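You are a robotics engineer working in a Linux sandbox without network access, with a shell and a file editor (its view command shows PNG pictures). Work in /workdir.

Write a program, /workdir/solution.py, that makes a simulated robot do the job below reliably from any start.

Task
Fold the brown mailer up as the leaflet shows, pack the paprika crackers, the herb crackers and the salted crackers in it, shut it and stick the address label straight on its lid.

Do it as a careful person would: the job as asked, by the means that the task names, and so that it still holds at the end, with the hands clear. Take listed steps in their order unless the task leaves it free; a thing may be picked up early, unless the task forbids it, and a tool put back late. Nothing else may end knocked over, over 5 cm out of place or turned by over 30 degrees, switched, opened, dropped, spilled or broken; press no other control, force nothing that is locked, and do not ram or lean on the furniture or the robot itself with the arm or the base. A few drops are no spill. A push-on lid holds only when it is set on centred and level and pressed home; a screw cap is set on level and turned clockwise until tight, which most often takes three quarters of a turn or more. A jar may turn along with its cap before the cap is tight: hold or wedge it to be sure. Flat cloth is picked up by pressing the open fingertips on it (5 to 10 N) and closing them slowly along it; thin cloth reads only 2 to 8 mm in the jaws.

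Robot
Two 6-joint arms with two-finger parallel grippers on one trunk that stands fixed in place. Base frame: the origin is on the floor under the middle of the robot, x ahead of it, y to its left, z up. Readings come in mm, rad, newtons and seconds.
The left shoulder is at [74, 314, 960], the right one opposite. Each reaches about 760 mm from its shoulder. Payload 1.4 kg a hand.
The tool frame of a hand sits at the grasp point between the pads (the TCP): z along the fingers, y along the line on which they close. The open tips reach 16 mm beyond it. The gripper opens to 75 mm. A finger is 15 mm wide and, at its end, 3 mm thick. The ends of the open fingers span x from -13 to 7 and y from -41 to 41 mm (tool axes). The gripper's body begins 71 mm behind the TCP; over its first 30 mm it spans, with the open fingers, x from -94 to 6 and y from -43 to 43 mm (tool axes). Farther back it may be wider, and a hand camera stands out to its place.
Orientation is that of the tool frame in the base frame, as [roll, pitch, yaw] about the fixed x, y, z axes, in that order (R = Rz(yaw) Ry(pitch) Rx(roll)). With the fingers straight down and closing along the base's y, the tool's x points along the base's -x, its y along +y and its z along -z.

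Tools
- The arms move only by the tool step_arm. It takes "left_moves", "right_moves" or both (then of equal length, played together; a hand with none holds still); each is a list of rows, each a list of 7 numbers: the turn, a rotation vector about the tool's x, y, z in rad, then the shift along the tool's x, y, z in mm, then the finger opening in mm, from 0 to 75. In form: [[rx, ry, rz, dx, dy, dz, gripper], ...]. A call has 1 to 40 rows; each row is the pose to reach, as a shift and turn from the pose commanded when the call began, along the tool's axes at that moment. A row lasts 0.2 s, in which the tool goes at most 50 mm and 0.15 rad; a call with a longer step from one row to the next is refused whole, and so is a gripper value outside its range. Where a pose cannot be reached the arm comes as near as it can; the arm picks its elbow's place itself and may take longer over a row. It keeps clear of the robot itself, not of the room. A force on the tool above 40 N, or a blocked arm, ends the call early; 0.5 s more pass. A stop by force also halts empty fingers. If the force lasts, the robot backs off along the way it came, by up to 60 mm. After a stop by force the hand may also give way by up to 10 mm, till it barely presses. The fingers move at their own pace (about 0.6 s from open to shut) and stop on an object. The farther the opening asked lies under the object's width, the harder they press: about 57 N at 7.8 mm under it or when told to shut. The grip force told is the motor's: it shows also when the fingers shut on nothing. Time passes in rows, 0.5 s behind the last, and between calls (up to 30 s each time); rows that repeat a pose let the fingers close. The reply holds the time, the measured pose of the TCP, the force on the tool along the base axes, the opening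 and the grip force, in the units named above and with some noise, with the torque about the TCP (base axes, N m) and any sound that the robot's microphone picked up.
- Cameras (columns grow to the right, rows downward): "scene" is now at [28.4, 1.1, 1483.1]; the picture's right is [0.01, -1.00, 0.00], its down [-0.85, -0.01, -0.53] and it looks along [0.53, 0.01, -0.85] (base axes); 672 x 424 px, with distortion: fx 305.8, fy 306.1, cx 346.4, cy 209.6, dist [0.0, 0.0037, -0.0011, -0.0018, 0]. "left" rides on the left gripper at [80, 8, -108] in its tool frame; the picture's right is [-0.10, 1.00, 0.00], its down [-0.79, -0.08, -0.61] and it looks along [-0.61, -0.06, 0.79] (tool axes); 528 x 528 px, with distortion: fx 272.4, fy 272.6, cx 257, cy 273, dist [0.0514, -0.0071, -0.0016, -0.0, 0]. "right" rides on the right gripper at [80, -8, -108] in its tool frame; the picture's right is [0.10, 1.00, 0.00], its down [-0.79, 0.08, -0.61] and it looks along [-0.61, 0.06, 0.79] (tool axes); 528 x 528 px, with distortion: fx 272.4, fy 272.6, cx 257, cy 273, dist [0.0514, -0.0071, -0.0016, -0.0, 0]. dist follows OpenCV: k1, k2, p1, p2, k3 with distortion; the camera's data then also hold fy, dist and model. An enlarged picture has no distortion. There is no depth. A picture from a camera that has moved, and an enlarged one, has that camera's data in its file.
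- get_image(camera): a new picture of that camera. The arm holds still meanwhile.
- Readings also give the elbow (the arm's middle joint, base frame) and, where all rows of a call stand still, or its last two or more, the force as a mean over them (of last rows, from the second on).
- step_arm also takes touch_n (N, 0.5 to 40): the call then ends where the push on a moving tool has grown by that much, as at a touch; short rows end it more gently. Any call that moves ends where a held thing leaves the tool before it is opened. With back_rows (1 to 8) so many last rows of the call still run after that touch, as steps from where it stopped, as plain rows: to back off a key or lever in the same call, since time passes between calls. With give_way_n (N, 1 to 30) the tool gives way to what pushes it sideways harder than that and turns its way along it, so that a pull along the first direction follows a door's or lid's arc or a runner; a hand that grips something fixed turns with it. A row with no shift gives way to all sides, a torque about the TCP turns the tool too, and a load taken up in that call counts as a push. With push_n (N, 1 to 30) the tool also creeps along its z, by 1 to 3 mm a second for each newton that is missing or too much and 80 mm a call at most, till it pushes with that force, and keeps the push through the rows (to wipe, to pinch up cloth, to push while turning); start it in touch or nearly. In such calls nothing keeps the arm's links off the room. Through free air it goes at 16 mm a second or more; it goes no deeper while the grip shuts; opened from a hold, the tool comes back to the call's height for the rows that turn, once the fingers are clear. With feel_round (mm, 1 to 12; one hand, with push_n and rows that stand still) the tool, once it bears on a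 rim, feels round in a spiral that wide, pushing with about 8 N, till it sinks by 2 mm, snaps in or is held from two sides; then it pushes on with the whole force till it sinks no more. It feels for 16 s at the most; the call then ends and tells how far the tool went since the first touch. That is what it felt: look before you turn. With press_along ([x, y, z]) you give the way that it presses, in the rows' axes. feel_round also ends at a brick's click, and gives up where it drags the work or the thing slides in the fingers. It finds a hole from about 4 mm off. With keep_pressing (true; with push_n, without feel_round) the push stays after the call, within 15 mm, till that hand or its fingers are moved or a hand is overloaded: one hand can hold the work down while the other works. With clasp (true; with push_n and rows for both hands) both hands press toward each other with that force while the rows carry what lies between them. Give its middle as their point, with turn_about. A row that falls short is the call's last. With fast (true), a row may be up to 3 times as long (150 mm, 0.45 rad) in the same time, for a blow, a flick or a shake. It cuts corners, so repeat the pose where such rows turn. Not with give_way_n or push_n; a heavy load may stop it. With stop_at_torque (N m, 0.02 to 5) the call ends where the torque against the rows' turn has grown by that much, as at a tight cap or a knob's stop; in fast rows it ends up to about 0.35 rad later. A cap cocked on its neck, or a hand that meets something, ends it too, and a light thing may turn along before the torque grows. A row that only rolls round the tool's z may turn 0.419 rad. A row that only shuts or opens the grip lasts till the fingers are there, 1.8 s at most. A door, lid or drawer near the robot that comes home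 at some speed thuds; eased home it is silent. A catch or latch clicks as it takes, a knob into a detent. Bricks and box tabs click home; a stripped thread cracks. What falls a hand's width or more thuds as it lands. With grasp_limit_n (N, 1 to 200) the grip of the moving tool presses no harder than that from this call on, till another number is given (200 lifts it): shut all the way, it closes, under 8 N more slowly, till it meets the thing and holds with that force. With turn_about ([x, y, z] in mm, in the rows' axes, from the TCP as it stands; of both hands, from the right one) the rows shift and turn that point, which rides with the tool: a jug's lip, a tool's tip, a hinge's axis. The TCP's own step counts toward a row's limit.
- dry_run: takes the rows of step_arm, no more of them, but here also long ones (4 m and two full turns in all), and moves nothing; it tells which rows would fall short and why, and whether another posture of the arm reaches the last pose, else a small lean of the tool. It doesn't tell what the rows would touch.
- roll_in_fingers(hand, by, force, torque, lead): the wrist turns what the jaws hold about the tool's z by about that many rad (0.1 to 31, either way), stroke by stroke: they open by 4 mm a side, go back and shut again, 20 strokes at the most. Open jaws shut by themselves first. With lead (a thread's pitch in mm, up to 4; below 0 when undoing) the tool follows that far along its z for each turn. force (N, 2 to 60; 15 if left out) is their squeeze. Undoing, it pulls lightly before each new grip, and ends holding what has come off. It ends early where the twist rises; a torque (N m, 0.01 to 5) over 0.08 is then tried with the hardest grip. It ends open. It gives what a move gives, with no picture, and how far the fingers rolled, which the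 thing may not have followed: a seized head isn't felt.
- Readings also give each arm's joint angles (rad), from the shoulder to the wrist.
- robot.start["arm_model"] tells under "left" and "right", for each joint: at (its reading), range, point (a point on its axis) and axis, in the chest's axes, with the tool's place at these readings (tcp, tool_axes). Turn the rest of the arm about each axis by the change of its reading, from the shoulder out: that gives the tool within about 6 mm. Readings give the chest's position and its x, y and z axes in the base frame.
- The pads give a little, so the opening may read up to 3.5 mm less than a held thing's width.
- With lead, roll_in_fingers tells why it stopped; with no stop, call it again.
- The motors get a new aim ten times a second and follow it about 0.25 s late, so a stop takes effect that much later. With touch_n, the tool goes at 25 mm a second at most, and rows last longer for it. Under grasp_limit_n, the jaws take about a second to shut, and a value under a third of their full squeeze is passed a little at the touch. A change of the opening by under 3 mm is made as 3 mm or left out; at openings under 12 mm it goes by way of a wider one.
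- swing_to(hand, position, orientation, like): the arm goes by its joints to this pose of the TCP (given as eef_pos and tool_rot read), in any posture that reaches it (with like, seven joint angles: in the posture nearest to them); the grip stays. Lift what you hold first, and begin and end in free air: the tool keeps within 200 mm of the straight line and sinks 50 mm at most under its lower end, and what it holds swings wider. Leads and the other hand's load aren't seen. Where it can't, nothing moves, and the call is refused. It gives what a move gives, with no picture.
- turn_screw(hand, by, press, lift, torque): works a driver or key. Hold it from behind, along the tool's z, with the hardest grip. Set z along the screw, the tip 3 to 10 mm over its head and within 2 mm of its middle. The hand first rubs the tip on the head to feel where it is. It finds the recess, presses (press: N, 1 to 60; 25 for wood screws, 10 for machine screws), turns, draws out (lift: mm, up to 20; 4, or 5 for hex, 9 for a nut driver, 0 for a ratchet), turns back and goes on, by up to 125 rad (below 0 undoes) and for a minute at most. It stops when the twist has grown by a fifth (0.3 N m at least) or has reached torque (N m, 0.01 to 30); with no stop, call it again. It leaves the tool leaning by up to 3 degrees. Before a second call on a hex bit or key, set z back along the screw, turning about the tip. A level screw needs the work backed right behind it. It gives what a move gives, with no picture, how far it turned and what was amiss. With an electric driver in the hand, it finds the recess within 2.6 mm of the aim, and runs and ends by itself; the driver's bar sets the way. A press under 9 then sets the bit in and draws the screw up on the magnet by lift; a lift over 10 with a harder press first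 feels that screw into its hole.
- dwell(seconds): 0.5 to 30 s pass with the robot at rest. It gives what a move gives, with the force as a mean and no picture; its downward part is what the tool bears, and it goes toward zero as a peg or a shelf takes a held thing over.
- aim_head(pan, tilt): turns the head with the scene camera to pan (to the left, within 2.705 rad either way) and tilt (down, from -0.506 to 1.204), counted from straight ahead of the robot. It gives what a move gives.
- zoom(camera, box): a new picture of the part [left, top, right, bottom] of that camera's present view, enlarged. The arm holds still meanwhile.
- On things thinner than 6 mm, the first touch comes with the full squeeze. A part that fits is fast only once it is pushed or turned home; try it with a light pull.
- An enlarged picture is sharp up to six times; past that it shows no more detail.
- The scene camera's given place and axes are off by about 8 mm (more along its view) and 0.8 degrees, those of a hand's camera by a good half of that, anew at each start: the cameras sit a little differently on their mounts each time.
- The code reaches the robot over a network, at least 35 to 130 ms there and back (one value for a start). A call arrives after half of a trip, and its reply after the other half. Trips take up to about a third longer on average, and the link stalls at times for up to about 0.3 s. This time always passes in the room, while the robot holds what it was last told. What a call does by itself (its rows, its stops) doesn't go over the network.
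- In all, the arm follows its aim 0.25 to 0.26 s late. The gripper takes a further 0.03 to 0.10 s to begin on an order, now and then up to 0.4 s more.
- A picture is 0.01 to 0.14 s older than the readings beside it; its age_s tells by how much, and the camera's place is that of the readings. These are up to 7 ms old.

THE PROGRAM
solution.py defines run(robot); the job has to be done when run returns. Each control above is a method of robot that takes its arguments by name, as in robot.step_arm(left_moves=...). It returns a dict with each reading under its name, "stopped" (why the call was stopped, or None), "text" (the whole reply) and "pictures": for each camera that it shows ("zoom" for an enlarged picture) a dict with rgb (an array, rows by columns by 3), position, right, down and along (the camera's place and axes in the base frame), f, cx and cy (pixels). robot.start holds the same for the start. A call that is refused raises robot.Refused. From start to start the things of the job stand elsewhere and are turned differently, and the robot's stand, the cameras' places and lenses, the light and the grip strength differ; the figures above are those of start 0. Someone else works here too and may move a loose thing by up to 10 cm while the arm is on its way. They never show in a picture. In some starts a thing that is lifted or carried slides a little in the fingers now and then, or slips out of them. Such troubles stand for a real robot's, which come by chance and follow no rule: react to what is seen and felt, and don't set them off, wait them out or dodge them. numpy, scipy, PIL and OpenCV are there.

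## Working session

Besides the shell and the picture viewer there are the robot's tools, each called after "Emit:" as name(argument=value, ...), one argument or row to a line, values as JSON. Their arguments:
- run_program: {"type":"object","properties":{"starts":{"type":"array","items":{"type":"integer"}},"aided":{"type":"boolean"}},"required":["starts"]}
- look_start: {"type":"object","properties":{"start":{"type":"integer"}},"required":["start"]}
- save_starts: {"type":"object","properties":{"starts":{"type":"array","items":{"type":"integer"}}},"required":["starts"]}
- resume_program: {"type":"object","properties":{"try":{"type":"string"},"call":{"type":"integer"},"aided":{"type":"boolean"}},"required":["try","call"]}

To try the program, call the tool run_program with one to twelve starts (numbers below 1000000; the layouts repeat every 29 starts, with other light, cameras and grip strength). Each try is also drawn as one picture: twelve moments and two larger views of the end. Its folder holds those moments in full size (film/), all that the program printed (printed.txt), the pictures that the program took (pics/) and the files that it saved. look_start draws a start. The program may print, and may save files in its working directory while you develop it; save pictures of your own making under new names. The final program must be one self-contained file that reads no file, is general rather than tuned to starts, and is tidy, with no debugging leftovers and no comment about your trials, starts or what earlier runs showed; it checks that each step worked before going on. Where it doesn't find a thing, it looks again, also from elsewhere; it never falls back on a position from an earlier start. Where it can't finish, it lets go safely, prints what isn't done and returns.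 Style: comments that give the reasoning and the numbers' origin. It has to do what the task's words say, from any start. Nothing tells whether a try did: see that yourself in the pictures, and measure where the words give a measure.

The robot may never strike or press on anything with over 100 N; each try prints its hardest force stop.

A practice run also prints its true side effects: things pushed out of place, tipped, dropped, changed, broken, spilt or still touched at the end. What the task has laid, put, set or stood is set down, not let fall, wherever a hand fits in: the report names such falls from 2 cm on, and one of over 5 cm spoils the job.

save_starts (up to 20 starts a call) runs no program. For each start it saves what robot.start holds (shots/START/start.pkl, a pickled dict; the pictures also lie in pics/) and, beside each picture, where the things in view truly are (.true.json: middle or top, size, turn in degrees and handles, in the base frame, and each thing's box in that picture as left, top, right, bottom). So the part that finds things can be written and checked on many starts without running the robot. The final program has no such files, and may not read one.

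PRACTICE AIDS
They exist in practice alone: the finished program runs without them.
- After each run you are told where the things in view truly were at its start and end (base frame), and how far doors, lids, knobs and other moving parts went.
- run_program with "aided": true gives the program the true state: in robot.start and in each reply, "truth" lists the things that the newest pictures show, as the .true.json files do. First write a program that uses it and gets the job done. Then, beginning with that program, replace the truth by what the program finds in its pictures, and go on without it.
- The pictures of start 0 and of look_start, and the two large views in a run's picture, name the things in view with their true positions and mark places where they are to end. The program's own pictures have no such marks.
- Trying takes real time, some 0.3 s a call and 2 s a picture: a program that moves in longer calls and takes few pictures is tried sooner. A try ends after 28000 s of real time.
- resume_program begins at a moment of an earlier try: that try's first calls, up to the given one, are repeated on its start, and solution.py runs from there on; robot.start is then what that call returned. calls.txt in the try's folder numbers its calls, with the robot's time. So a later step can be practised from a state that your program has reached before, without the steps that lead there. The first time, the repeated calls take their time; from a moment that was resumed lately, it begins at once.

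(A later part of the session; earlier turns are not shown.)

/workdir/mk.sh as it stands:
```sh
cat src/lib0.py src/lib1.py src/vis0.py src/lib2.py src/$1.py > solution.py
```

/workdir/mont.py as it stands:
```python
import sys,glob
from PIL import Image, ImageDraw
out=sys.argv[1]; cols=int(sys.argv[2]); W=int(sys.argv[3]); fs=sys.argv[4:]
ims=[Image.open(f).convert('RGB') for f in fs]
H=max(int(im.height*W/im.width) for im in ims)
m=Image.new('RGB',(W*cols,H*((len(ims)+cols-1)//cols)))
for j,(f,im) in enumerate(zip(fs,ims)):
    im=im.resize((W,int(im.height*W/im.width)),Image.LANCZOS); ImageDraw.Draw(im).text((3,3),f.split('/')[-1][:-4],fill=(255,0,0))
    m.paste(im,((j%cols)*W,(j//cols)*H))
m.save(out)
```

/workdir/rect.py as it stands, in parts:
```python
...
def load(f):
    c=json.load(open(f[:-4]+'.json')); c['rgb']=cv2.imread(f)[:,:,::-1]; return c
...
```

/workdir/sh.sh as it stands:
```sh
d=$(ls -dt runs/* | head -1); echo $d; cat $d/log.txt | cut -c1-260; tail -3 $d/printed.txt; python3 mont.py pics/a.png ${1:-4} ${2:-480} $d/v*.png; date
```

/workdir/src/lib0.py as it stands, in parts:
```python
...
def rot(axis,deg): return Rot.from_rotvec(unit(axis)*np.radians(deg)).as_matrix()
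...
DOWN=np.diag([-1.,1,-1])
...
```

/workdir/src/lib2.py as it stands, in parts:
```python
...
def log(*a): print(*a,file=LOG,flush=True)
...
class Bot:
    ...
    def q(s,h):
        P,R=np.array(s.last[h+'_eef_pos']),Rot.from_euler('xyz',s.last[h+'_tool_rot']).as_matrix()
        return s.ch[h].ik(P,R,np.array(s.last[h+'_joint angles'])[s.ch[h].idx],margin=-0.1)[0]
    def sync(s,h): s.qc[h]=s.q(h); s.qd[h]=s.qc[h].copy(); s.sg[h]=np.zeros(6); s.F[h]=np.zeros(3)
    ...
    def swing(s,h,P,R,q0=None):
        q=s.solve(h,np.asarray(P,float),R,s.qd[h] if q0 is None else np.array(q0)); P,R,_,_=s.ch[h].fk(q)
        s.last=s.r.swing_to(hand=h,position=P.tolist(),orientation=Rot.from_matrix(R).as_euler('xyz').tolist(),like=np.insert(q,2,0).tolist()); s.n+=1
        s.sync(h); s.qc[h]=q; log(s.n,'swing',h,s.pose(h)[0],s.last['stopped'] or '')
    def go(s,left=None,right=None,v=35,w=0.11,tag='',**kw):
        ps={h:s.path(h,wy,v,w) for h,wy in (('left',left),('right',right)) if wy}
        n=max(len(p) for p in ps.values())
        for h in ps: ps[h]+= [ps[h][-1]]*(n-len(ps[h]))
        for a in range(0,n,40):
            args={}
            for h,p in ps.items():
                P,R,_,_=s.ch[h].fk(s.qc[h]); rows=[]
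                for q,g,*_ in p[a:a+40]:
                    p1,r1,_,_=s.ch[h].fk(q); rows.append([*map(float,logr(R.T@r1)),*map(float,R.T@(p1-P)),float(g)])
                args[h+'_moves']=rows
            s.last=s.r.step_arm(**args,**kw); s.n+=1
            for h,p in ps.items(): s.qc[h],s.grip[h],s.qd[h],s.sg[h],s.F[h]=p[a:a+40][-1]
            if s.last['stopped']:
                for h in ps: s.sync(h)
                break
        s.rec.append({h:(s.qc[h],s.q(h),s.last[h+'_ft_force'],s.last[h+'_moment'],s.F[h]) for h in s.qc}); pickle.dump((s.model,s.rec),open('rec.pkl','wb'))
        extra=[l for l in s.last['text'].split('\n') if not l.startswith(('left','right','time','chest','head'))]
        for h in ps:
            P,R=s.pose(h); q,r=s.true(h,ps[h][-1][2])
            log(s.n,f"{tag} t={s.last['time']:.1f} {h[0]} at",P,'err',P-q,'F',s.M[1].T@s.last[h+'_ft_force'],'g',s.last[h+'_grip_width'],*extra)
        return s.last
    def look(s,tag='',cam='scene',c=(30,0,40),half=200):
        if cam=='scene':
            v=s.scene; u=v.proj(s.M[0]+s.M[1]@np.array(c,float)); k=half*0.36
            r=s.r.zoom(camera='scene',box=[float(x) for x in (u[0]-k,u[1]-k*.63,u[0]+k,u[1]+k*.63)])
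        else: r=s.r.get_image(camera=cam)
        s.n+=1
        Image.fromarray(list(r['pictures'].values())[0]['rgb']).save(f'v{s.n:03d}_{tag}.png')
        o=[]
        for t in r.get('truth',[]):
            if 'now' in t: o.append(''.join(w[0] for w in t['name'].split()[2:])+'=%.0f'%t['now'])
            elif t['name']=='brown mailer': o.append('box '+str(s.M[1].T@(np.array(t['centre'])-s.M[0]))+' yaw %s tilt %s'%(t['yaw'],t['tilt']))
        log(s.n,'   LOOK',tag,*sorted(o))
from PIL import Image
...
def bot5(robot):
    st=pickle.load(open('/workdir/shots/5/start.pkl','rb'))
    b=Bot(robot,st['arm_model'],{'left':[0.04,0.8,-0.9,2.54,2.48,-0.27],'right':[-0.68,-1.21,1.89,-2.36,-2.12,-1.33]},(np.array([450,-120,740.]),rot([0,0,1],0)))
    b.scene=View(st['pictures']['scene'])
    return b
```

```bash
cd /workdir; ls runs/013_start5; cat runs/013_start5/calls.txt | cut -c1-220; cat runs/013_start5/log.txt | cut -c1-260
```

```text
calls.txt
film
film.png
log.txt
pics
printed.txt
rec.pkl
solution.py
v007_push12.png
v009_up4.png
v011_up8.png
v013_up14.png
v015_up25.png
v017_up45.png
v019_free.png
v022_push3.png
v024_up4.png
v026_up8.png
v028_up14.png
v030_up25.png
v032_up45.png
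v034_free.png
v037_push25.png
v039_up4.png
v041_up8.png
v043_up14.png
v045_up25.png
v047_up45.png
v049_free.png
1 1.6 s swing_to
2 2.8 s step_arm
3 5.2 s step_arm
4 6.4 s swing_to
5 7.6 s step_arm
6 9.8 s step_arm
7 9.8 s get_image
8 11.0 s step_arm
9 11.1 s get_image
10 12.4 s step_arm
11 12.5 s get_image
12 13.9 s step_arm
13 13.9 s get_image
14 15.3 s step_arm
15 15.3 s get_image
16 16.7 s step_arm
17 16.8 s get_image
18 18.4 s step_arm
19 18.4 s zoom
20 20.1 s step_arm
21 21.1 s step_arm
22 21.2 s get_image
23 23.9 s step_arm
24 23.9 s get_image
25 25.1 s step_arm
26 25.2 s get_image
27 26.6 s step_arm
28 26.6 s get_image
29 28.0 s step_arm
30 28.1 s get_image
31 29.2 s step_arm
32 29.3 s get_image
33 30.9 s step_arm
34 31.0 s zoom
35 33.2 s step_arm
36 35.4 s step_arm
37 35.4 s get_image
38 36.8 s step_arm
39 36.9 s get_image
40 38.2 s step_arm
41 38.2 s get_image
42 39.6 s step_arm
43 39.7 s get_image
44 41.3 s step_arm
45 41.4 s get_image
46 43.1 s step_arm
47 43.1 s get_image
48 44.4 s step_arm
49 44.5 s zoom
1 swing left [30.  37.1 96.8] 
2  t=2.8 l at [28.9 41.7 12.3] err [-1.1  1.7 -2.7] F [ 0.   0.1 -0.1] g 0.0
3  t=5.2 l at [30.1 36.3  5.8] err [ 0.1 -3.7  2.8] F [-0.3  0.5  2.9] g 0.0 stops so far: 1 stopped in row 6 (left hand): the arm was blocked (hand on something outside); the commanded pose is now the measured one
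4 swing right [-106.5  -35.6   57.8] 
5  t=7.6 r at [-108.5  -40.    13.5] err [-1.2  0.  -0.2] F [0.2 1.  0.1] g 30.4 stops so far: 1
6  t=9.8 r at [-63.1 -25.2  13.9] err [34.3 14.8 10.1] F [0.1 0.6 0.9] g 30.4 stops so far: 1
7    LOOK push12 box [ 7. -1.  2.] yaw -89.0 tilt 0 bw=0 fw=-0 l=0 lbe=0 lfe=0 liw=0 low=0 lwt=0 rfe=0 row=0
8  t=11.0 r at [-62.9 -25.   13.9] err [34.3 15.   6.1] F [-1.6 -1.2  1.1] g 30.4 stops so far: 1
9    LOOK up4 box [ 7. -1.  2.] yaw -89.0 tilt 0 bw=0 fw=-0 l=0 lbe=0 lfe=0 liw=0 low=0 lwt=0 rfe=0 row=0
10  t=12.4 r at [-62.8 -25.1  13.9] err [34.  14.9  2.1] F [-0.8  1.   0.4] g 30.4 stops so far: 1
11    LOOK up8 box [ 7. -1.  2.] yaw -89.0 tilt 0 bw=0 fw=-0 l=0 lbe=0 lfe=0 liw=0 low=0 lwt=0 rfe=0 row=0
12  t=13.9 r at [-62.7 -25.2  13.9] err [33.  14.8 -3.8] F [-1.1  0.5  0.4] g 30.4 stops so far: 1
13    LOOK up14 box [ 7. -1.  2.] yaw -89.0 tilt 0 bw=0 fw=-0 l=0 lbe=0 lfe=0 liw=0 low=0 lwt=0 rfe=0 row=0
14  t=15.3 r at [-62.7 -25.2  13.9] err [ 29.5  14.8 -14.2] F [-0.1  0.5  0.1] g 30.4 stops so far: 1
15    LOOK up25 box [ 7. -1.  2.] yaw -89.0 tilt 0 bw=0 fw=-0 l=0 lbe=0 lfe=0 liw=0 low=0 lwt=0 rfe=0 row=0
16  t=16.7 r at [-62.7 -25.3  13.9] err [ 18.4  14.7 -30.5] F [-0.6  0.1  0.2] g 30.4 stops so far: 1
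17    LOOK up45 box [ 7. -1.  2.] yaw -89.0 tilt 0 bw=0 fw=-0 l=0 lbe=0 lfe=0 liw=0 low=0 lwt=0 rfe=0 row=0
18  t=18.4 r at [-145.3  -34.9    3.8] err [-20.    5.1 -45. ] F [3.1 0.8 1.4] g 30.2 stops so far: 1
19    LOOK free box [ 6. -1.  2.] yaw -89.0 tilt 0 bw=0 fw=-0 l=0 lbe=0 lfe=0 liw=0 llw=0 low=0 lwt=0 rfe=0
20  t=20.1 r at [-142.8  -42.5   -3.1] err [-35.8  -2.5 -14. ] F [-7.9  2.1 36.1] g 29.8 stops so far: 1
21  t=21.1 r at [-144.6  -45.7    1.5] err [-47.6  -5.7   0.5] F [ 0.  -0.1  2. ] g 30.3 stops so far: 2, the hardest at 41 N stopped in row 2 (right hand): the force on the tool passed its limit at 41 N (the readings are from after the stop); the commanded po
22    LOOK push3 box [ 6. -2.  2.] yaw -89.0 tilt 0 bw=0 fw=-0 l=0 lbe=0 lfe=0 liw=-0 llw=0 low=0 lwt=0 rfe=0
23  t=23.9 r at [-137.2  -44.3    1.5] err [-40.3  -4.3  -3.5] F [-6.2 -0.1  6.1] g 29.8 stops so far: 2, the hardest at 41 N
24    LOOK up4 box [ 6. -2.  2.] yaw -89.0 tilt 0 bw=0 fw=-0 l=0 lbe=0 lfe=0 liw=-0 llw=0 low=0 lwt=0 rfe=0
25  t=25.1 r at [-127.   -42.4    0.9] err [-30.6  -2.4  -8.1] F [-6.  -2.1  4.8] g 30.7 stops so far: 2, the hardest at 41 N
26    LOOK up8 box [ 6. -2.  2.] yaw -89.0 tilt 0 bw=0 fw=-0 l=0 lbe=0 lfe=0 liw=-0 llw=0 low=0 lwt=0 rfe=0
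27  t=26.6 r at [-126.9  -42.4    0.9] err [-31.6  -2.4 -14. ] F [-5.  -1.5  4.6] g 30.7 stops so far: 2, the hardest at 41 N
28    LOOK up14 box [ 6. -2.  2.] yaw -89.0 tilt 0 bw=0 fw=-0 l=0 lbe=0 lfe=0 liw=-0 llw=0 low=0 lwt=0 rfe=0
29  t=28.0 r at [-126.8  -42.4    0.9] err [-35.   -2.4 -24.4] F [-3.4 -1.1  3.7] g 30.6 stops so far: 2, the hardest at 41 N
30    LOOK up25 box [ 6. -2.  2.] yaw -89.0 tilt 0 bw=0 fw=-0 l=0 lbe=0 lfe=0 liw=-0 llw=0 low=0 lwt=0 rfe=0
31  t=29.2 r at [-126.6  -42.3    1. ] err [-45.9  -2.3 -40.6] F [-3.9 -0.5  3. ] g 30.6 stops so far: 2, the hardest at 41 N
32    LOOK up45 box [ 6. -2.  2.] yaw -89.0 tilt 0 bw=0 fw=-0 l=0 lbe=0 lfe=0 liw=-0 llw=0 low=0 lwt=0 rfe=0
33  t=30.9 r at [-184.5  -41.7    1.9] err [-59.4  -1.7 -44.1] F [1.1 0.  2.2] g 30.6 stops so far: 2, the hardest at 41 N
34    LOOK free box [ 6. -2.  2.] yaw -89.0 tilt 0 bw=0 fw=-0 l=0 lbe=0 lfe=0 liw=-0 llw=0 low=0 lwt=0 rfe=0
35  t=33.2 r at [-187.9  -51.   -33.1] err [-79.5 -11.  -50.7] F [ 0.6  0.3 -0.1] g 30.4 stops so far: 2, the hardest at 41 N
36  t=35.4 r at [-177.9  -47.7  -44.3] err [-79.5  -7.7 -51.9] F [-15.6   2.8   3.8] g 29.1 stops so far: 2, the hardest at 41 N
37    LOOK push25 box [ 6. -2.  2.] yaw -89.0 tilt 0 bw=0 fw=-0 l=0 lbe=0 lfe=0 liw=-0 llw=0 low=0 lwt=0 rfe=0
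38  t=36.8 r at [-177.7  -47.3  -42.6] err [-79.4  -7.3 -54.2] F [-12.    2.4  -6.1] g 29.1 stops so far: 2, the hardest at 41 N
39    LOOK up4 box [ 6. -2.  2.] yaw -89.0 tilt 0 bw=0 fw=-0 l=0 lbe=0 lfe=0 liw=-0 llw=0 low=0 lwt=0 rfe=0
40  t=38.2 r at [-178.2  -47.6  -39.9] err [-80.3  -7.6 -55.5] F [-9.8  0.7 -7.2] g 29.2 stops so far: 2, the hardest at 41 N
41    LOOK up8 box [ 6. -2.  2.] yaw -89.0 tilt 0 bw=0 fw=-0 l=0 lbe=0 lfe=0 liw=-0 llw=0 low=0 lwt=0 rfe=0
42  t=39.6 r at [-178.7  -48.   -36.3] err [-81.9  -8.  -57.8] F [-9.3  0.7 -9.7] g 29.4 stops so far: 2, the hardest at 41 N
43    LOOK up14 box [ 6. -2.  2.] yaw -89.0 tilt 0 bw=0 fw=-0 l=0 lbe=0 lfe=0 liw=-0 llw=0 low=0 lwt=0 rfe=0
44  t=41.3 r at [-179.   -49.1  -31. ] err [-85.8  -9.1 -62.9] F [ -6.9   0.6 -13.1] g 29.4 stops so far: 2, the hardest at 41 N
45    LOOK up25 box [ 6. -2.  2.] yaw -89.0 tilt 0 bw=0 fw=-0 l=0 lbe=0 lfe=0 liw=-0 llw=0 low=0 lwt=0 rfe=0
46  t=43.1 r at [-179.2  -51.   -19.4] err [-97.  -11.  -67.7] F [-11.1   1.3  -8. ] g 29.2 stops so far: 2, the hardest at 41 N
47    LOOK up45 box [ 6. -2.  2.] yaw -89.0 tilt 0 bw=0 fw=-0 l=0 lbe=0 lfe=0 liw=-0 llw=0 low=0 lwt=0 rfe=0
48  t=44.4 r at [-199.7  -46.6    4.4] err [-73.3  -6.6 -48.2] F [ 0.9  0.8 -1.5] g 30.4 stops so far: 2, the hardest at 41 N
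49    LOOK free box [ 6. -2.  2.] yaw -89.0 tilt 0 bw=0 fw=-0 l=0 lbe=0 lfe=0 liw=-0 llw=0 low=0 lwt=0 rfe=0
```

```bash
cd /workdir; cat > src/e5.py <<'EOF'
def run(robot):
    log(robot.start['text'])
    log([k for k in robot.start])
    r=robot.step_arm(right_moves=[[0,0,0,0,0,-2,30],[0,0,0,0,0,-4,30]])
    log(r['text']); log([k for k in r])
    for sgn in (1,-1):
        r=robot.dry_run(right_moves=[[0,0,0,0,sgn*5*k,-4,30] for k in range(1,8)])
        log(r['text']); log(r.keys())
    r=robot.step_arm(right_moves=[[0,0,0,0,-5*k,0,30] for k in range(1,4)])
    log(r['text'])
    r=robot.step_arm(right_moves=[[0,0,0,0,5*k,0,30] for k in range(1,8)])
    log(r['text'])
EOF
bash mk.sh e5; python3 mont.py pics/a.png 3 480 runs/013_start5/v007* runs/013_start5/v019* runs/013_start5/v022*
```

```text
(no output)
```

Emit:
resume_program(
  try="013_start5",
  call=6,
  aided=true,
)

```text
start 5: the program ran to its end; ended at 14 s after 5 calls; force stops 0; side effects: mailer is still touched; mailer front is still touched; picture: runs/014_start5/film.png
truly, at the start (base frame, mm): brown mailer middle [450.0, -120.0, 741.0], turned -90.0 degrees; paprika crackers middle [415.0, 313.0, 753.0], turned -174.0 degrees; brown mailer inside top [454.0, -120.0, 743.0], turned -90.0 degrees; herb crackers middle [419.0, 238.0, 753.0], turned 179.0 degrees; salted crackers middle [422.0, 163.0, 753.0], turned -175.0 degrees; address label middle [442.0, -450.0, 815.0], turned -90.0 degrees; brown mailer right front ear middle [366.0, -240.0, 741.0], turned to -0.0 degrees (shut 90.0, open 0.0); brown mailer front wall middle [365.0, -120.0, 741.0], turned to 0.0 degrees (shut 90.0, open 0.0); brown mailer right outer wall middle [450.0, -248.0, 741.0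], turned to -0.0 degrees (shut 90.0, open 0.0); brown mailer right wall top middle [450.0, -280.0, 741.0], turned to 0.0 degrees (shut 90.0, open 0.0); brown mailer right inner wall middle [450.0, -312.0, 741.0], turned to 0.0 degrees (shut 90.0, open 0.0); brown mailer left front ear middle [366.0, 0.0, 741.0], turned to -0.0 degrees (shut 90.0, open 0.0); brown mailer right back ear middle [534.0, -240.0, 741.0], turned to 0.0 degrees (shut 90.0, open 0.0); brown mailer back wall middle [536.0, -120.0, 741.0], turned to -0.0 degrees (shut 90.0, open 0.0); brown mailer left outer wall middle [450.0, 8.0, 741.0], turned to -0.0 degrees (shut 90.0, open 0.0); brown mailer left wall top middle [450.0, 40.0, 741.0], turned to 0.0 degrees (shut 90.0, open 0.0)
truly, at the end (base frame, mm): brown mailer middle [457.0, -121.0, 742.0], turned -89.0 degrees; paprika crackers middle [415.0, 313.0, 753.0], turned -174.0 degrees; brown mailer inside top [461.0, -121.0, 743.0], turned -89.0 degrees; herb crackers middle [419.0, 238.0, 753.0], turned 179.0 degrees; salted crackers middle [422.0, 163.0, 753.0], turned -175.0 degrees; brown mailer front wall middle [371.0, -122.0, 742.0], turned to -0.0 degrees (shut 90.0, open 0.0); brown mailer back wall middle [542.0, -119.0, 741.0], turned to 0.0 degrees (shut 90.0, open 0.0); brown mailer left outer wall middle [455.0, 7.0, 742.0], turned to 0.0 degrees (shut 90.0, open 0.0); brown mailer left back ear middle [539.0, 0.0, 742.0], turned to 0.0 degrees (shut 90.0, open 0.0); brown mailer right front ear middle [374.0, -242.0, 742.0], turned to 0.0 degrees (shut 90.0, open 0.0); brown mailer left wall top middle [454.0, 39.0, 742.0], turned to 0.0 degrees (shut 90.0, open 0.0); brown mailer left front ear middle [371.0, -2.0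, 742.0], turned to 0.0 degrees (shut 90.0, open 0.0); brown mailer right outer wall middle [459.0, -248.0, 742.0], turned to 0.0 degrees (shut 90.0, open 0.0); brown mailer left inner wall middle [454.0, 71.0, 742.0], turned to 0.0 degrees (shut 90.0, open 0.0); brown mailer lid middle [626.0, -118.0, 741.0], turned to 0.0 degrees (shut 90.0, open 0.0); brown mailer left lid wing middle [625.0, -10.0, 742.0], turned to 0.0 degrees (shut 90.0, open 0.0)
truly, parts that move: brown mailer right front ear turns from 90 (shut) to 0 (open) degrees: -0 at the start, -0 to -0 on the way, 0 at the end; brown mailer front wall turns from 90 (shut) to 0 (open) degrees: 0 at the start, -0.1 to 0 on the way, -0 at the end; brown mailer right outer wall turns from 90 (shut) to 0 (open) degrees: -0 at the start, -0 to -0 on the way, 0 at the end; brown mailer right wall top turns from 90 (shut) to 0 (open) degrees: 0 at the start, 0 to 0 on the way, 0 at the end; brown mailer right inner wall turns from 90 (shut) to 0 (open) degrees: 0 at the start, 0 to 0 on the way, 0 at the end; brown mailer left front ear turns from 90 (shut) to 0 (open) degrees: -0 at the start, -0 to -0 on the way, 0 at the end; brown mailer right back ear turns from 90 (shut) to 0 (open) degrees: 0 at the start, 0 to 0 on the way, 0 at the end; brown mailer back wall turns from 90 (shut) to 0 (open) degrees: -0 at the start, -0 to -0 on the way, 0 at the end
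```

```bash
cd /workdir; cat runs/014_start5/log.txt | cut -c1-700
```

```text
time: 9.8
left_eef_pos: [475.9, -84.0, 767.2]
left_tool_rot: [-2.991, 0.676, 2.3]
left_ft_force: [-0.7, -0.8, 0.9]
left_moment: [0.0, 0.01, 0.0]
left_grip_width: 0.0
left_finger_force: 39.6
left_joint angles: [0.682, 0.974, 0.0, 1.363, 0.154, 1.323, -0.127]
left_elbow: [244.9, 149.9, 1109.1]
right_eef_pos: [382.4, -146.9, 769.2]
right_tool_rot: [-2.815, 0.005, -1.588]
right_ft_force: [0.1, 0.6, -0.4]
right_moment: [-0.01, 0.01, -0.01]
right_grip_width: 30.4
right_finger_force: 0.0
right_joint angles: [0.632, 0.517, 0.0, 2.155, 0.202, 1.761, -0.948]
right_elbow: [181.1, -211.0, 1189.9]
right hand out of reach, approached as far as the arm can: row 8 (row 8: the arm would meet the other arm; short by 34.0 mm and 0.122 rad)
right joints allow a turn about the tool's z of: [0.0, -1.047]
chest position: [0.0, -0.1, 960.0]
chest axes: [[1.0, 0.0, 0.0], [0.0, 1.0, 0.0], [0.0, 0.0, 1.0]]
head pan, tilt: [-0.248, 1.044]
stops so far: 1
['stopped', 'text', 'time', 'left_eef_pos', 'left_tool_rot', 'left_ft_force', 'left_moment', 'left_grip_width', 'left_finger_force', 'left_joint angles', 'left_elbow', 'right_eef_pos', 'right_tool_rot', 'right_ft_force', 'right_moment', 'right_grip_width', 'right_finger_force', 'right_joint angles', 'right_elbow', 'right hand out of reach, approached as far as the arm can', "right joints allow a turn about the tool's z of", 'chest position', 'chest axes', 'head pan, tilt', 'stops so far', 'truth', 'pictures', 'arm_model']
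time: 10.7
left_eef_pos: [475.8, -84.1, 767.2]
left_tool_rot: [-2.991, 0.676, 2.299]
left_ft_force: [0.4, 1.2, 1.5]
left_moment: [0.0, -0.06, -0.01]
left_grip_width: 0.0
left_finger_force: 39.9
left_joint angles: [0.684, 0.974, 0.0, 1.363, 0.155, 1.323, -0.127]
left_elbow: [244.9, 149.9, 1109.1]
right_eef_pos: [382.6, -146.8, 769.4]
right_tool_rot: [-2.815, 0.007, -1.586]
right_ft_force: [0.3, 0.9, -1.1]
right_moment: [0.0, -0.01, 0.01]
right_grip_width: 30.4
right_finger_force: 0.1
right_joint angles: [0.63, 0.517, 0.0, 2.155, 0.202, 1.761, -0.949]
right_elbow: [181.1, -211.0, 1189.9]
right joints allow a turn about the tool's z of: [0.0, -1.047]
chest position: [0.0, -0.1, 960.0]
chest axes: [[1.0, 0.0, 0.0], [0.0, 1.0, 0.0], [0.0, 0.0, 1.0]]
head pan, tilt: [-0.248, 1.044]
stops so far: 1
['stopped', 'text', 'time', 'left_eef_pos', 'left_tool_rot', 'left_ft_force', 'left_moment', 'left_grip_width', 'left_finger_force', 'left_joint angles', 'left_elbow', 'right_eef_pos', 'right_tool_rot', 'right_ft_force', 'right_moment', 'right_grip_width', 'right_finger_force', 'right_joint angles', 'right_elbow', "right joints allow a turn about the tool's z of", 'chest position', 'chest axes', 'head pan, tilt', 'stops so far', 'truth', 'pictures']
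every row is in reach
dict_keys(['stopped', 'text', 'every row is in reach', 'truth', 'pictures'])
right hand would fall short: row 1, 2, 3, 4, 5, 6, 7 (row 1: the arm would meet the other arm; short by 6.0 mm and 0.0 rad; no clear posture reaches the last pose from here; it does with the tool turned by [0.0, -0.262, 0.0] rad about the base axes)
dict_keys(['stopped', 'text', 'right hand would fall short', 'truth', 'pictures'])
time: 11.6
left_eef_pos: [475.8, -84.1, 767.2]
left_tool_rot: [-2.991, 0.676, 2.299]
left_ft_force: [-0.7, 0.7, 1.3]
left_moment: [-0.03, -0.04, 0.01]
left_grip_width: 0.0
left_finger_force: 39.7
left_joint angles: [0.684, 0.974, 0.0, 1.363, 0.155, 1.323, -0.127]
left_elbow: [244.9, 149.9, 1109.1]
right_eef_pos: [382.6, -146.8, 769.3]
right_tool_rot: [-2.815, 0.005, -1.587]
right_ft_force: [0.9, 0.4, -0.4]
right_moment: [0.03, 0.01, 0.05]
right_grip_width: 30.4
right_finger_force: 0.1
right_joint angles: [0.63, 0.517, 0.0, 2.155, 0.202, 1.761, -0.949]
right_elbow: [181.1, -211.0, 1189.9]
right hand out of reach, approached as far as the arm can: row 1 (row 1: the arm would meet the other arm; short by 4.0 mm and 0.0 rad)
right joints allow a turn about the tool's z of: [0.0, -1.047]
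chest position: [0.0, -0.1, 960.0]
chest axes: [[1.0, 0.0, 0.0], [0.0, 1.0, 0.0], [0.0, 0.0, 1.0]]
head pan, tilt: [-0.248, 1.044]
stops so far: 1
time: 13.6
left_eef_pos: [475.5, -84.0, 767.1]
left_tool_rot: [-2.992, 0.674, 2.3]
left_ft_force: [-0.8, 1.0, 1.7]
left_moment: [0.0, -0.03, 0.01]
left_grip_width: 0.0
left_finger_force: 39.7
left_joint angles: [0.684, 0.974, 0.0, 1.363, 0.157, 1.323, -0.127]
left_elbow: [244.9, 149.9, 1109.1]
right_eef_pos: [361.8, -146.9, 764.8]
right_tool_rot: [-2.773, 0.002, -1.588]
right_ft_force: [1.6, 0.4, 0.6]
right_moment: [-0.01, -0.01, 0.04]
right_grip_width: 30.3
right_finger_force: 0.0
right_joint angles: [0.684, 0.482, 0.0, 2.265, 0.106, 1.805, -0.904]
right_elbow: [170.1, -210.0, 1194.1]
right joints allow a turn about the tool's z of: [3.142, -1.047]
chest position: [0.0, -0.1, 960.0]
chest axes: [[1.0, 0.0, 0.0], [0.0, 1.0, 0.0], [0.0, 0.0, 1.0]]
head pan, tilt: [-0.248, 1.044]
stops so far: 1
```

View /workdir/pics/a.png

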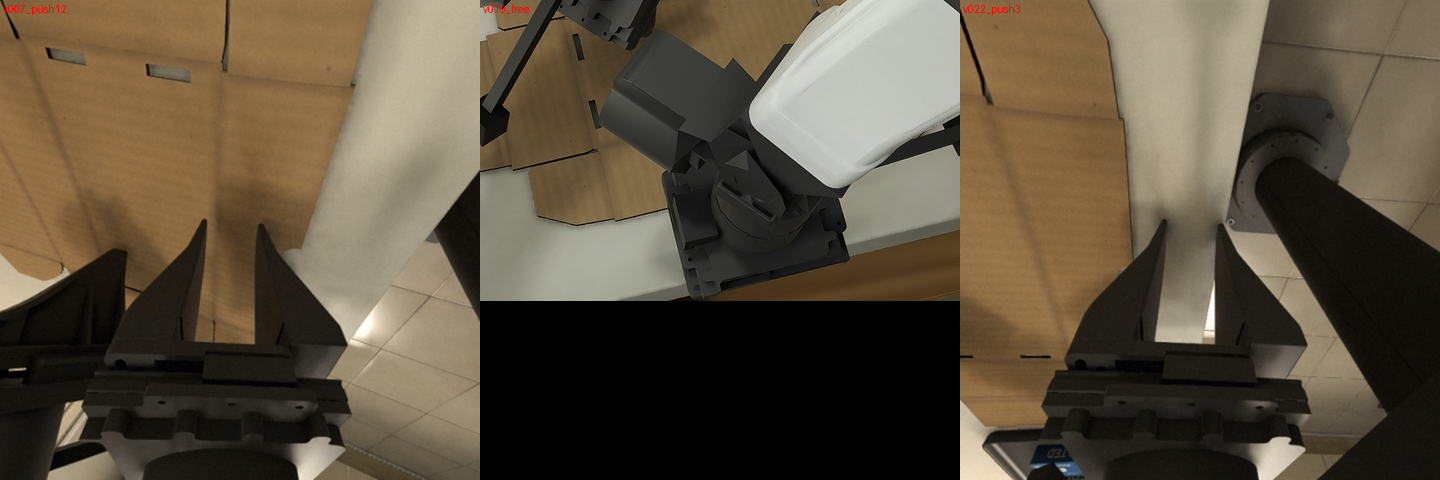

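```bash
cd /workdir; cat runs/014_start5/calls.txt | tail -8; python3 - <<'EOF'
import re
s=open('src/lib2.py').read()
s=s.replace("""            if s.last['stopped']:
                for h in ps: s.sync(h)
                break
        s.rec.append({h:(s.qc[h],s.q(h),s.last[h+'_ft_force'],s.last[h+'_moment'],s.F[h]) for h in s.qc}); pickle.dump((s.model,s.rec),open('rec.pkl','wb'))
        extra=[l for l in s.last['text'].split('\\n') if not l.startswith(('left','right','time','chest','head'))]
""","""            short=[h for h in ps if any(k.startswith(h+' hand out of reach') for k in s.last)]
            if s.last['stopped'] or short:
                for h in (ps if s.last['stopped'] else short): s.sync(h)
                break
        s.save()
        extra=[l[:170] for l in s.last['text'].split('\\n') if not l.startswith(('left_','right_','time','chest','head','stops so','left joints','right joints'))]
""")
s=s.replace("""    def look(s,""","""    def save(s):
        s.rec.append((s.n,pickle.dumps({k:v for k,v in s.__dict__.items() if k in ('qc','qd','sg','F','grip','M','off','n')})))
        pickle.dump(s.rec,open('rec.pkl','wb'))
    def resume(s,run,n):
        s.rec=[r for r in pickle.load(open(f'/workdir/runs/{run}/rec.pkl','rb')) if r[0]<=n]
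        s.__dict__.update(pickle.loads(s.rec[-1][1])); s.n=n
    def look(s,""")
s=s.replace("s.sync(h); s.qc[h]=q; log(","s.sync(h); s.qc[h]=q; s.save(); log(")
s=s.replace("""        log(s.n,'   LOOK',tag,*sorted(o))""","""        log(s.n,'   LOOK',tag,*sorted(x for x in o if not x.endswith(('=0','=-0'))))""")
open('src/lib2.py','w').write(s)
EOF
cat > src/e3.py <<'EOF'
def run(robot):
    b=bot5(robot)
    RL=rot([1,0,0],-12)@rot([0,1,0],-18)@DOWN
    H=np.array([10,72,3.])
    b.swing('left',H+[0,0,90],RL)
    b.go(left=[(H+[0,0,12],RL,0)])
    b.go(left=[(H,RL,0),(H,RL,0,[0,0,-10]),(H,RL,0,[-3,0,-20])],v=6)
    first=True
    for tilt,g,f in ((12,20,9),):
        R=rot([1,0,0],15)@rot([0,1,0],-tilt)@rot([0,0,1],90)@DOWN
        y=R[:,1]*np.sign(R[0,1])      # from the lower finger to the upper one
        o=y*g/2+[0,0,3*np.sin(np.radians(tilt))]
        Y=-65
        if first: b.swing('right',np.array([-125,Y,50])+o,R); first=False
        b.go(right=[(np.array([-122,Y,60])+o,R,g),(np.array([-122,Y,10])+o,R,g)])
        b.go(right=[(np.array([-122,Y,0])+o,R,g),(np.array([-122,Y,0])+o,R,g,[0,0,-3]),(np.array([-114,Y,0])+o,R,g,[0,0,-3]),(np.array([-112,Y,0])+o,R,g,[f,0,-3])],v=4)
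        b.look('push%d'%tilt,cam='right')
        for a in (4,8,14,25,45):
            c,s=np.cos(np.radians(a)),np.sin(np.radians(a))
            b.go(right=[(np.array([-56.5-55.5*c,Y,57.5*s])+o,R,g,[f*c,0,0])],v=2+a/10)
            b.look('up%d'%a,cam='right')
EOF
bash mk.sh e3
```

```text
4 6.4 s swing_to
5 7.6 s step_arm
6 9.8 s step_arm
7 10.7 s step_arm
8 10.8 s dry_run
9 10.8 s dry_run
10 11.6 s step_arm
11 13.6 s step_arm
```

Emit:
run_program(
  starts=[5],
  aided=true,
)

```text
start 5: the program ran to its end; ended at 18 s after 17 calls; force stops 0; side effects: mailer is still touched; picture: runs/015_start5/film.png
truly, at the start (base frame, mm): brown mailer middle [450.0, -120.0, 741.0], turned -90.0 degrees; paprika crackers middle [415.0, 313.0, 753.0], turned -174.0 degrees; brown mailer inside top [454.0, -120.0, 743.0], turned -90.0 degrees; herb crackers middle [419.0, 238.0, 753.0], turned 179.0 degrees; salted crackers middle [422.0, 163.0, 753.0], turned -175.0 degrees; address label middle [442.0, -450.0, 815.0], turned -90.0 degrees; brown mailer right front ear middle [366.0, -240.0, 741.0], turned to -0.0 degrees (shut 90.0, open 0.0); brown mailer front wall middle [365.0, -120.0, 741.0], turned to 0.0 degrees (shut 90.0, open 0.0); brown mailer right outer wall middle [450.0, -248.0, 741.0], turned to -0.0 degrees (shut 90.0, open 0.0); brown mailer right wall top middle [450.0, -280.0, 741.0], turned to 0.0 degrees (shut 90.0, open 0.0); brown mailer right inner wall middle [450.0, -312.0, 741.0], turned to 0.0 degrees (shut 90.0, open 0.0); brown mailer left front ear middle [366.0, 0.0, 741.0], turned to -0.0 degrees (shut 90.0, open 0.0); brown mailer right back ear middle [534.0, -240.0, 741.0], turned to 0.0 degrees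 (shut 90.0, open 0.0); brown mailer back wall middle [536.0, -120.0, 741.0], turned to -0.0 degrees (shut 90.0, open 0.0); brown mailer left outer wall middle [450.0, 8.0, 741.0], turned to -0.0 degrees (shut 90.0, open 0.0); brown mailer left wall top middle [450.0, 40.0, 741.0], turned to 0.0 degrees (shut 90.0, open 0.0)
truly, at the end (base frame, mm): brown mailer middle [454.0, -121.0, 741.0], turned -89.0 degrees; paprika crackers middle [415.0, 313.0, 753.0], turned -174.0 degrees; brown mailer inside top [458.0, -121.0, 743.0], turned -89.0 degrees; herb crackers middle [419.0, 238.0, 753.0], turned 179.0 degrees; salted crackers middle [422.0, 163.0, 753.0], turned -175.0 degrees; brown mailer left outer wall middle [452.0, 7.0, 742.0], turned to 0.1 degrees (shut 90.0, open 0.0); brown mailer left wall top middle [451.0, 39.0, 742.0], turned to -0.0 degrees (shut 90.0, open 0.0); brown mailer left back ear middle [536.0, 0.0, 742.0], turned to 0.0 degrees (shut 90.0, open 0.0); brown mailer left front ear middle [368.0, -2.0, 742.0], turned to 0.0 degrees (shut 90.0, open 0.0); brown mailer back wall middle [539.0, -120.0, 741.0], turned to 0.0 degrees (shut 90.0, open 0.0); brown mailer front wall middle [368.0, -122.0, 742.0], turned to 0.1 degrees (shut 90.0, open 0.0); brown mailer right front ear middle [371.0, -242.0, 742.0], turned to -0.0 degrees (shut 90.0, open 0.0); brown mailer right outer wall middle [455.0, -248.0, 742.0], turned to 0.0 degrees (shut 90.0, open 0.0); brown mailer left inner wall middle [451.0, 71.0, 742.0], turned to -0.0 degrees (shut 90.0, open 0.0); brown mailer right wall top middle [456.0, -281.0, 742.0], turned to -0.0 degrees (shut 90.0, open 0.0); brown mailer right inner wall middle [456.0, -312.0, 742.0], turned to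 0.0 degrees (shut 90.0, open 0.0)
truly, parts that move: brown mailer right front ear turns from 90 (shut) to 0 (open) degrees: -0 at the start, -0 to -0 on the way, -0 at the end; brown mailer front wall turns from 90 (shut) to 0 (open) degrees: 0 at the start, 0 to 0.1 on the way, 0.1 at the end; brown mailer right outer wall turns from 90 (shut) to 0 (open) degrees: -0 at the start, -0 to -0 on the way, 0 at the end; brown mailer right wall top turns from 90 (shut) to 0 (open) degrees: 0 at the start, 0 to 0 on the way, -0 at the end; brown mailer right inner wall turns from 90 (shut) to 0 (open) degrees: 0 at the start, 0 to 0 on the way, 0 at the end; brown mailer left front ear turns from 90 (shut) to 0 (open) degrees: -0 at the start, -0 to -0 on the way, 0 at the end; brown mailer right back ear turns from 90 (shut) to 0 (open) degrees: 0 at the start, 0 to 0 on the way, 0 at the end; brown mailer back wall turns from 90 (shut) to 0 (open) degrees: -0 at the start, -0 to -0 on the way, 0 at the end
```

```bash
cd /workdir; bash sh.sh 3 480
```

```text
runs/015_start5
1 swing left [ 9.1 69.4 98.4] 
2  t=2.8 l at [11.4 73.1 14. ] err [ 1.4  1.1 -1. ] F [-0.4  0.4  0. ] g 0.0
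3  t=5.3 l at [11.7 68.9  4.2] err [ 1.7 -3.1  1.2] F [ 0.  -0.7  0.5] g 0.0 stopped in row 7 (left hand): the arm was blocked (hand on something outside); the commanded pose is now the measured one
4 swing right [-112.5  -66.6   52. ] 
5  t=7.8 r at [-113.7  -65.9   12.4] err [-1.4 -0.3 -0.3] F [0.1 0.9 0.1] g 19.8
6  t=10.4 r at [-34.4 -50.8  34.4] err [67.8 14.7 31.8] F [-0.6 -0.1  0.2] g 19.8
7    LOOK push12 box [ 4. -1.  1.] yaw -89.0 tilt 0
8  t=11.9 r at [-24.8 -48.9  46.9] err [77.3 16.6 40.3] F [-0.6 -0.5  0.2] g 19.8
9    LOOK up4 box [ 4. -1.  1.] yaw -89.0 tilt 0
10  t=13.3 r at [-23.6 -49.   50.8] err [78.1 16.5 40.2] F [ 0.   1.  -1.6] g 19.8
11    LOOK up8 box [ 4. -1.  1.] yaw -89.0 tilt 0
12  t=14.6 r at [-26.5 -50.2  54.8] err [74.1 15.4 38.3] F [ 0.6  0.5 -1. ] g 19.8
13    LOOK up14 box [ 4. -1.  1.] yaw -89.0 tilt 0
14  t=16.2 r at [-27.  -51.8  62.8] err [70.  13.8 35.9] F [ 0.9  0.5 -1.5] g 19.8
15    LOOK up25 box [ 4. -1.  1.] yaw -89.0 tilt 0
16  t=17.9 r at [-32.2 -56.1  69.4] err [53.7  9.5 26.1] F [-0.3  0.9 -1.2] g 19.8
17    LOOK up45 box [ 4. -1.  1.] yaw -89.0 tilt 0
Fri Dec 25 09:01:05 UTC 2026
```

View /workdir/pics/a.png

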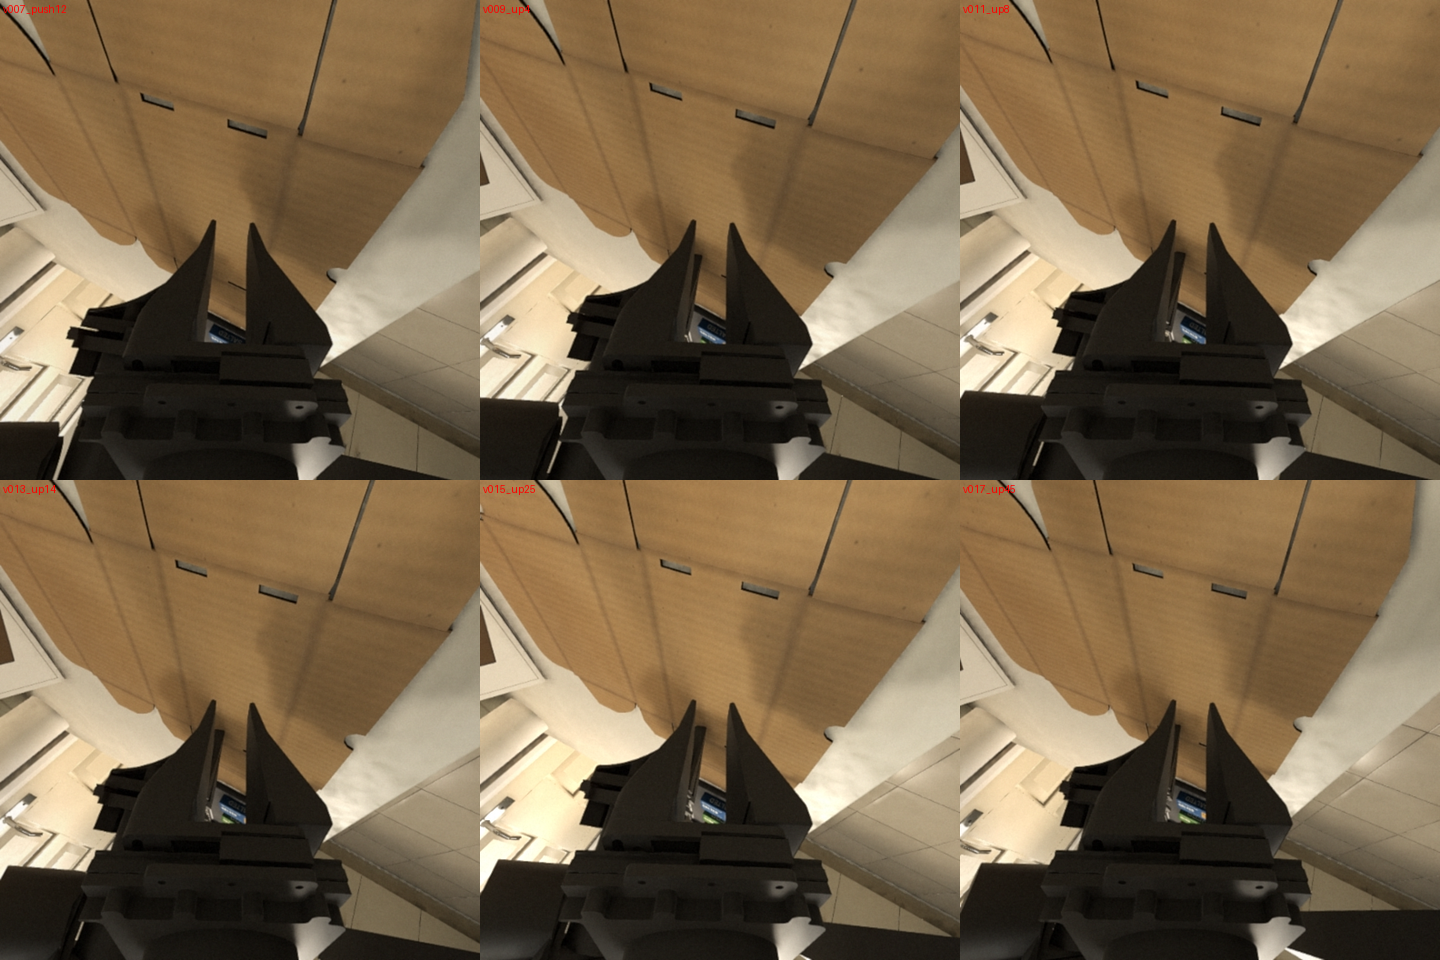

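```bash
cd /workdir; cat > src/e6.py <<'EOF'
def run(robot):
    b=bot5(robot)
    RL=rot([1,0,0],-12)@rot([0,1,0],-18)@DOWN
    RR=rot([1,0,0],12)@rot([0,1,0],-18)@DOWN
    H=np.array([40,0,3.])
    b.swing('right',H+[0,0,60],RR)
    b.go(right=[(H+[0,0,12],RR,0)])
    b.go(right=[(H,RR,0),(H,RR,0,[0,0,-6])],v=6)
    b.look('pressed',half=300)
    for k in range(1,5):
        b.go(right=[(H+[-20*k,0,0],RR,0,[0,0,-6])],v=6)
        b.look('drag',half=300)
    b.go(right=[(H+[-80,0,0],RR,0),(H+[-80,0,20],RR,0)],v=6)
    b.go(right=[(H+[-80,-200,100],RR,0)])
    b.look('free',half=400)
EOF
bash mk.sh e6
```

```text
(no output)
```

Emit:
run_program(
  starts=[5],
  aided=true,
)

```text
start 5: the program ran to its end; ended at 15 s after 15 calls; force stops 0; side effects: none; picture: runs/016_start5/film.png
truly, at the start (base frame, mm): brown mailer middle [450.0, -120.0, 741.0], turned -90.0 degrees; paprika crackers middle [415.0, 313.0, 753.0], turned -174.0 degrees; brown mailer inside top [454.0, -120.0, 743.0], turned -90.0 degrees; herb crackers middle [419.0, 238.0, 753.0], turned 179.0 degrees; salted crackers middle [422.0, 163.0, 753.0], turned -175.0 degrees; address label middle [442.0, -450.0, 815.0], turned -90.0 degrees; brown mailer right front ear middle [366.0, -240.0, 741.0], turned to -0.0 degrees (shut 90.0, open 0.0); brown mailer front wall middle [365.0, -120.0, 741.0], turned to 0.0 degrees (shut 90.0, open 0.0); brown mailer right outer wall middle [450.0, -248.0, 741.0], turned to -0.0 degrees (shut 90.0, open 0.0); brown mailer right wall top middle [450.0, -280.0, 741.0], turned to 0.0 degrees (shut 90.0, open 0.0); brown mailer right inner wall middle [450.0, -312.0, 741.0], turned to 0.0 degrees (shut 90.0, open 0.0);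 brown mailer left front ear middle [366.0, 0.0, 741.0], turned to -0.0 degrees (shut 90.0, open 0.0); brown mailer right back ear middle [534.0, -240.0, 741.0], turned to 0.0 degrees (shut 90.0, open 0.0); brown mailer back wall middle [536.0, -120.0, 741.0], turned to -0.0 degrees (shut 90.0, open 0.0); brown mailer left outer wall middle [450.0, 8.0, 741.0], turned to -0.0 degrees (shut 90.0, open 0.0); brown mailer left wall top middle [450.0, 40.0, 741.0], turned to 0.0 degrees (shut 90.0, open 0.0)
truly, at the end (base frame, mm): brown mailer middle [401.0, -120.0, 742.0], turned -91.0 degrees; paprika crackers middle [415.0, 313.0, 753.0], turned -174.0 degrees; brown mailer inside top [405.0, -120.0, 743.0], turned -91.0 degrees; herb crackers middle [419.0, 238.0, 753.0], turned 179.0 degrees; salted crackers middle [422.0, 163.0, 753.0], turned -175.0 degrees; address label middle [442.0, -450.0, 815.0], turned -90.0 degrees; brown mailer right inner wall middle [397.0, -311.0, 742.0], turned to -0.0 degrees (shut 90.0, open 0.0); brown mailer right wall top middle [398.0, -279.0, 742.0], turned to -0.0 degrees (shut 90.0, open 0.0); brown mailer right outer wall middle [398.0, -247.0, 742.0], turned to 0.0 degrees (shut 90.0, open 0.0); brown mailer right back ear middle [483.0, -241.0, 742.0], turned to 0.0 degrees (shut 90.0, open 0.0); label feeder middle [485.0, -450.0, 777.0], turned -90.0 degrees; brown mailer right front ear middle [314.0, -238.0, 742.0], turned to 0.0 degrees (shut 90.0, open 0.0); brown mailer right lid wing middle [569.0, -231.0, 742.0], turned to 0.0 degrees (shut 90.0, open 0.0); brown mailer back wall middle [486.0, -121.0, 742.0], turned to -0.0 degrees (shut 90.0, open 0.0); brown mailer front wall middle [315.0, -118.0, 742.0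], turned to 0.0 degrees (shut 90.0, open 0.0); brown mailer lid middle [570.0, -123.0, 742.0], turned to -0.0 degrees (shut 90.0, open 0.0)
truly, parts that move: brown mailer right front ear turns from 90 (shut) to 0 (open) degrees: -0 at the start, -0 to -0 on the way, 0 at the end; brown mailer front wall turns from 90 (shut) to 0 (open) degrees: 0 at the start, 0 to 0 on the way, 0 at the end; brown mailer right outer wall turns from 90 (shut) to 0 (open) degrees: -0 at the start, -0 to -0 on the way, 0 at the end; brown mailer right wall top turns from 90 (shut) to 0 (open) degrees: 0 at the start, 0 to 0 on the way, -0 at the end; brown mailer right inner wall turns from 90 (shut) to 0 (open) degrees: 0 at the start, 0 to 0 on the way, -0 at the end; brown mailer left front ear turns from 90 (shut) to 0 (open) degrees: -0 at the start, -0 to -0 on the way, -0 at the end; brown mailer right back ear turns from 90 (shut) to 0 (open) degrees: 0 at the start, 0 to 0 on the way, 0 at the end; brown mailer back wall turns from 90 (shut) to 0 (open) degrees: -0 at the start, -0 to -0 on the way, -0 at the end
```

```bash
cd /workdir; bash sh.sh 3 480
```

```text
runs/016_start5
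1 swing right [41.8  0.4 65.8] 
2  t=2.6 r at [37.8  0.  12.1] err [-2.2  0.  -2.9] F [-0.6  0.   0.1] g 0.0
3  t=4.0 r at [38.3  0.1  4.9] err [-1.7  0.1  1.9] F [-0.8 -0.6  7.5] g 0.0
4    LOOK pressed box [0. 0. 1.] yaw -90.0 tilt 0
5  t=5.8 r at [34.1  1.3  5.9] err [14.1  1.3  2.9] F [3.2 0.1 4.3] g 0.0
6    LOOK drag box [-2.  0.  1.] yaw -90.0 tilt 0
7  t=7.5 r at [14.8 -0.4  5.8] err [14.8 -0.4  2.8] F [ 3.  -0.3  3.6] g 0.0
8    LOOK drag box [-17.  -1.   1.] yaw -90.0 tilt 0
9  t=9.3 r at [-4.8 -1.3  5.5] err [15.2 -1.3  2.5] F [2.5 0.3 2.5] g 0.0
10    LOOK drag box [-31.  -1.   1.] yaw -91.0 tilt 0
11  t=11.1 r at [-26.   -1.3   5.7] err [14.  -1.3  2.7] F [3.4 0.7 3. ] g 0.0
12    LOOK drag box [-47.   0.   1.] yaw -91.0 tilt 0
13  t=13.2 r at [-38.7  -1.7  22.4] err [ 1.3 -1.7 -0.6] F [ 0.   0.3 -0.3] g 0.0
14  t=15.3 r at [ -40.3 -200.5  103.3] err [-0.3 -0.5  0.3] F [-1.5  0.8 -0.5] g 0.0
15    LOOK free box [-49.   0.   2.] yaw -91.0 tilt 0
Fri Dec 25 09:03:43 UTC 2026
```

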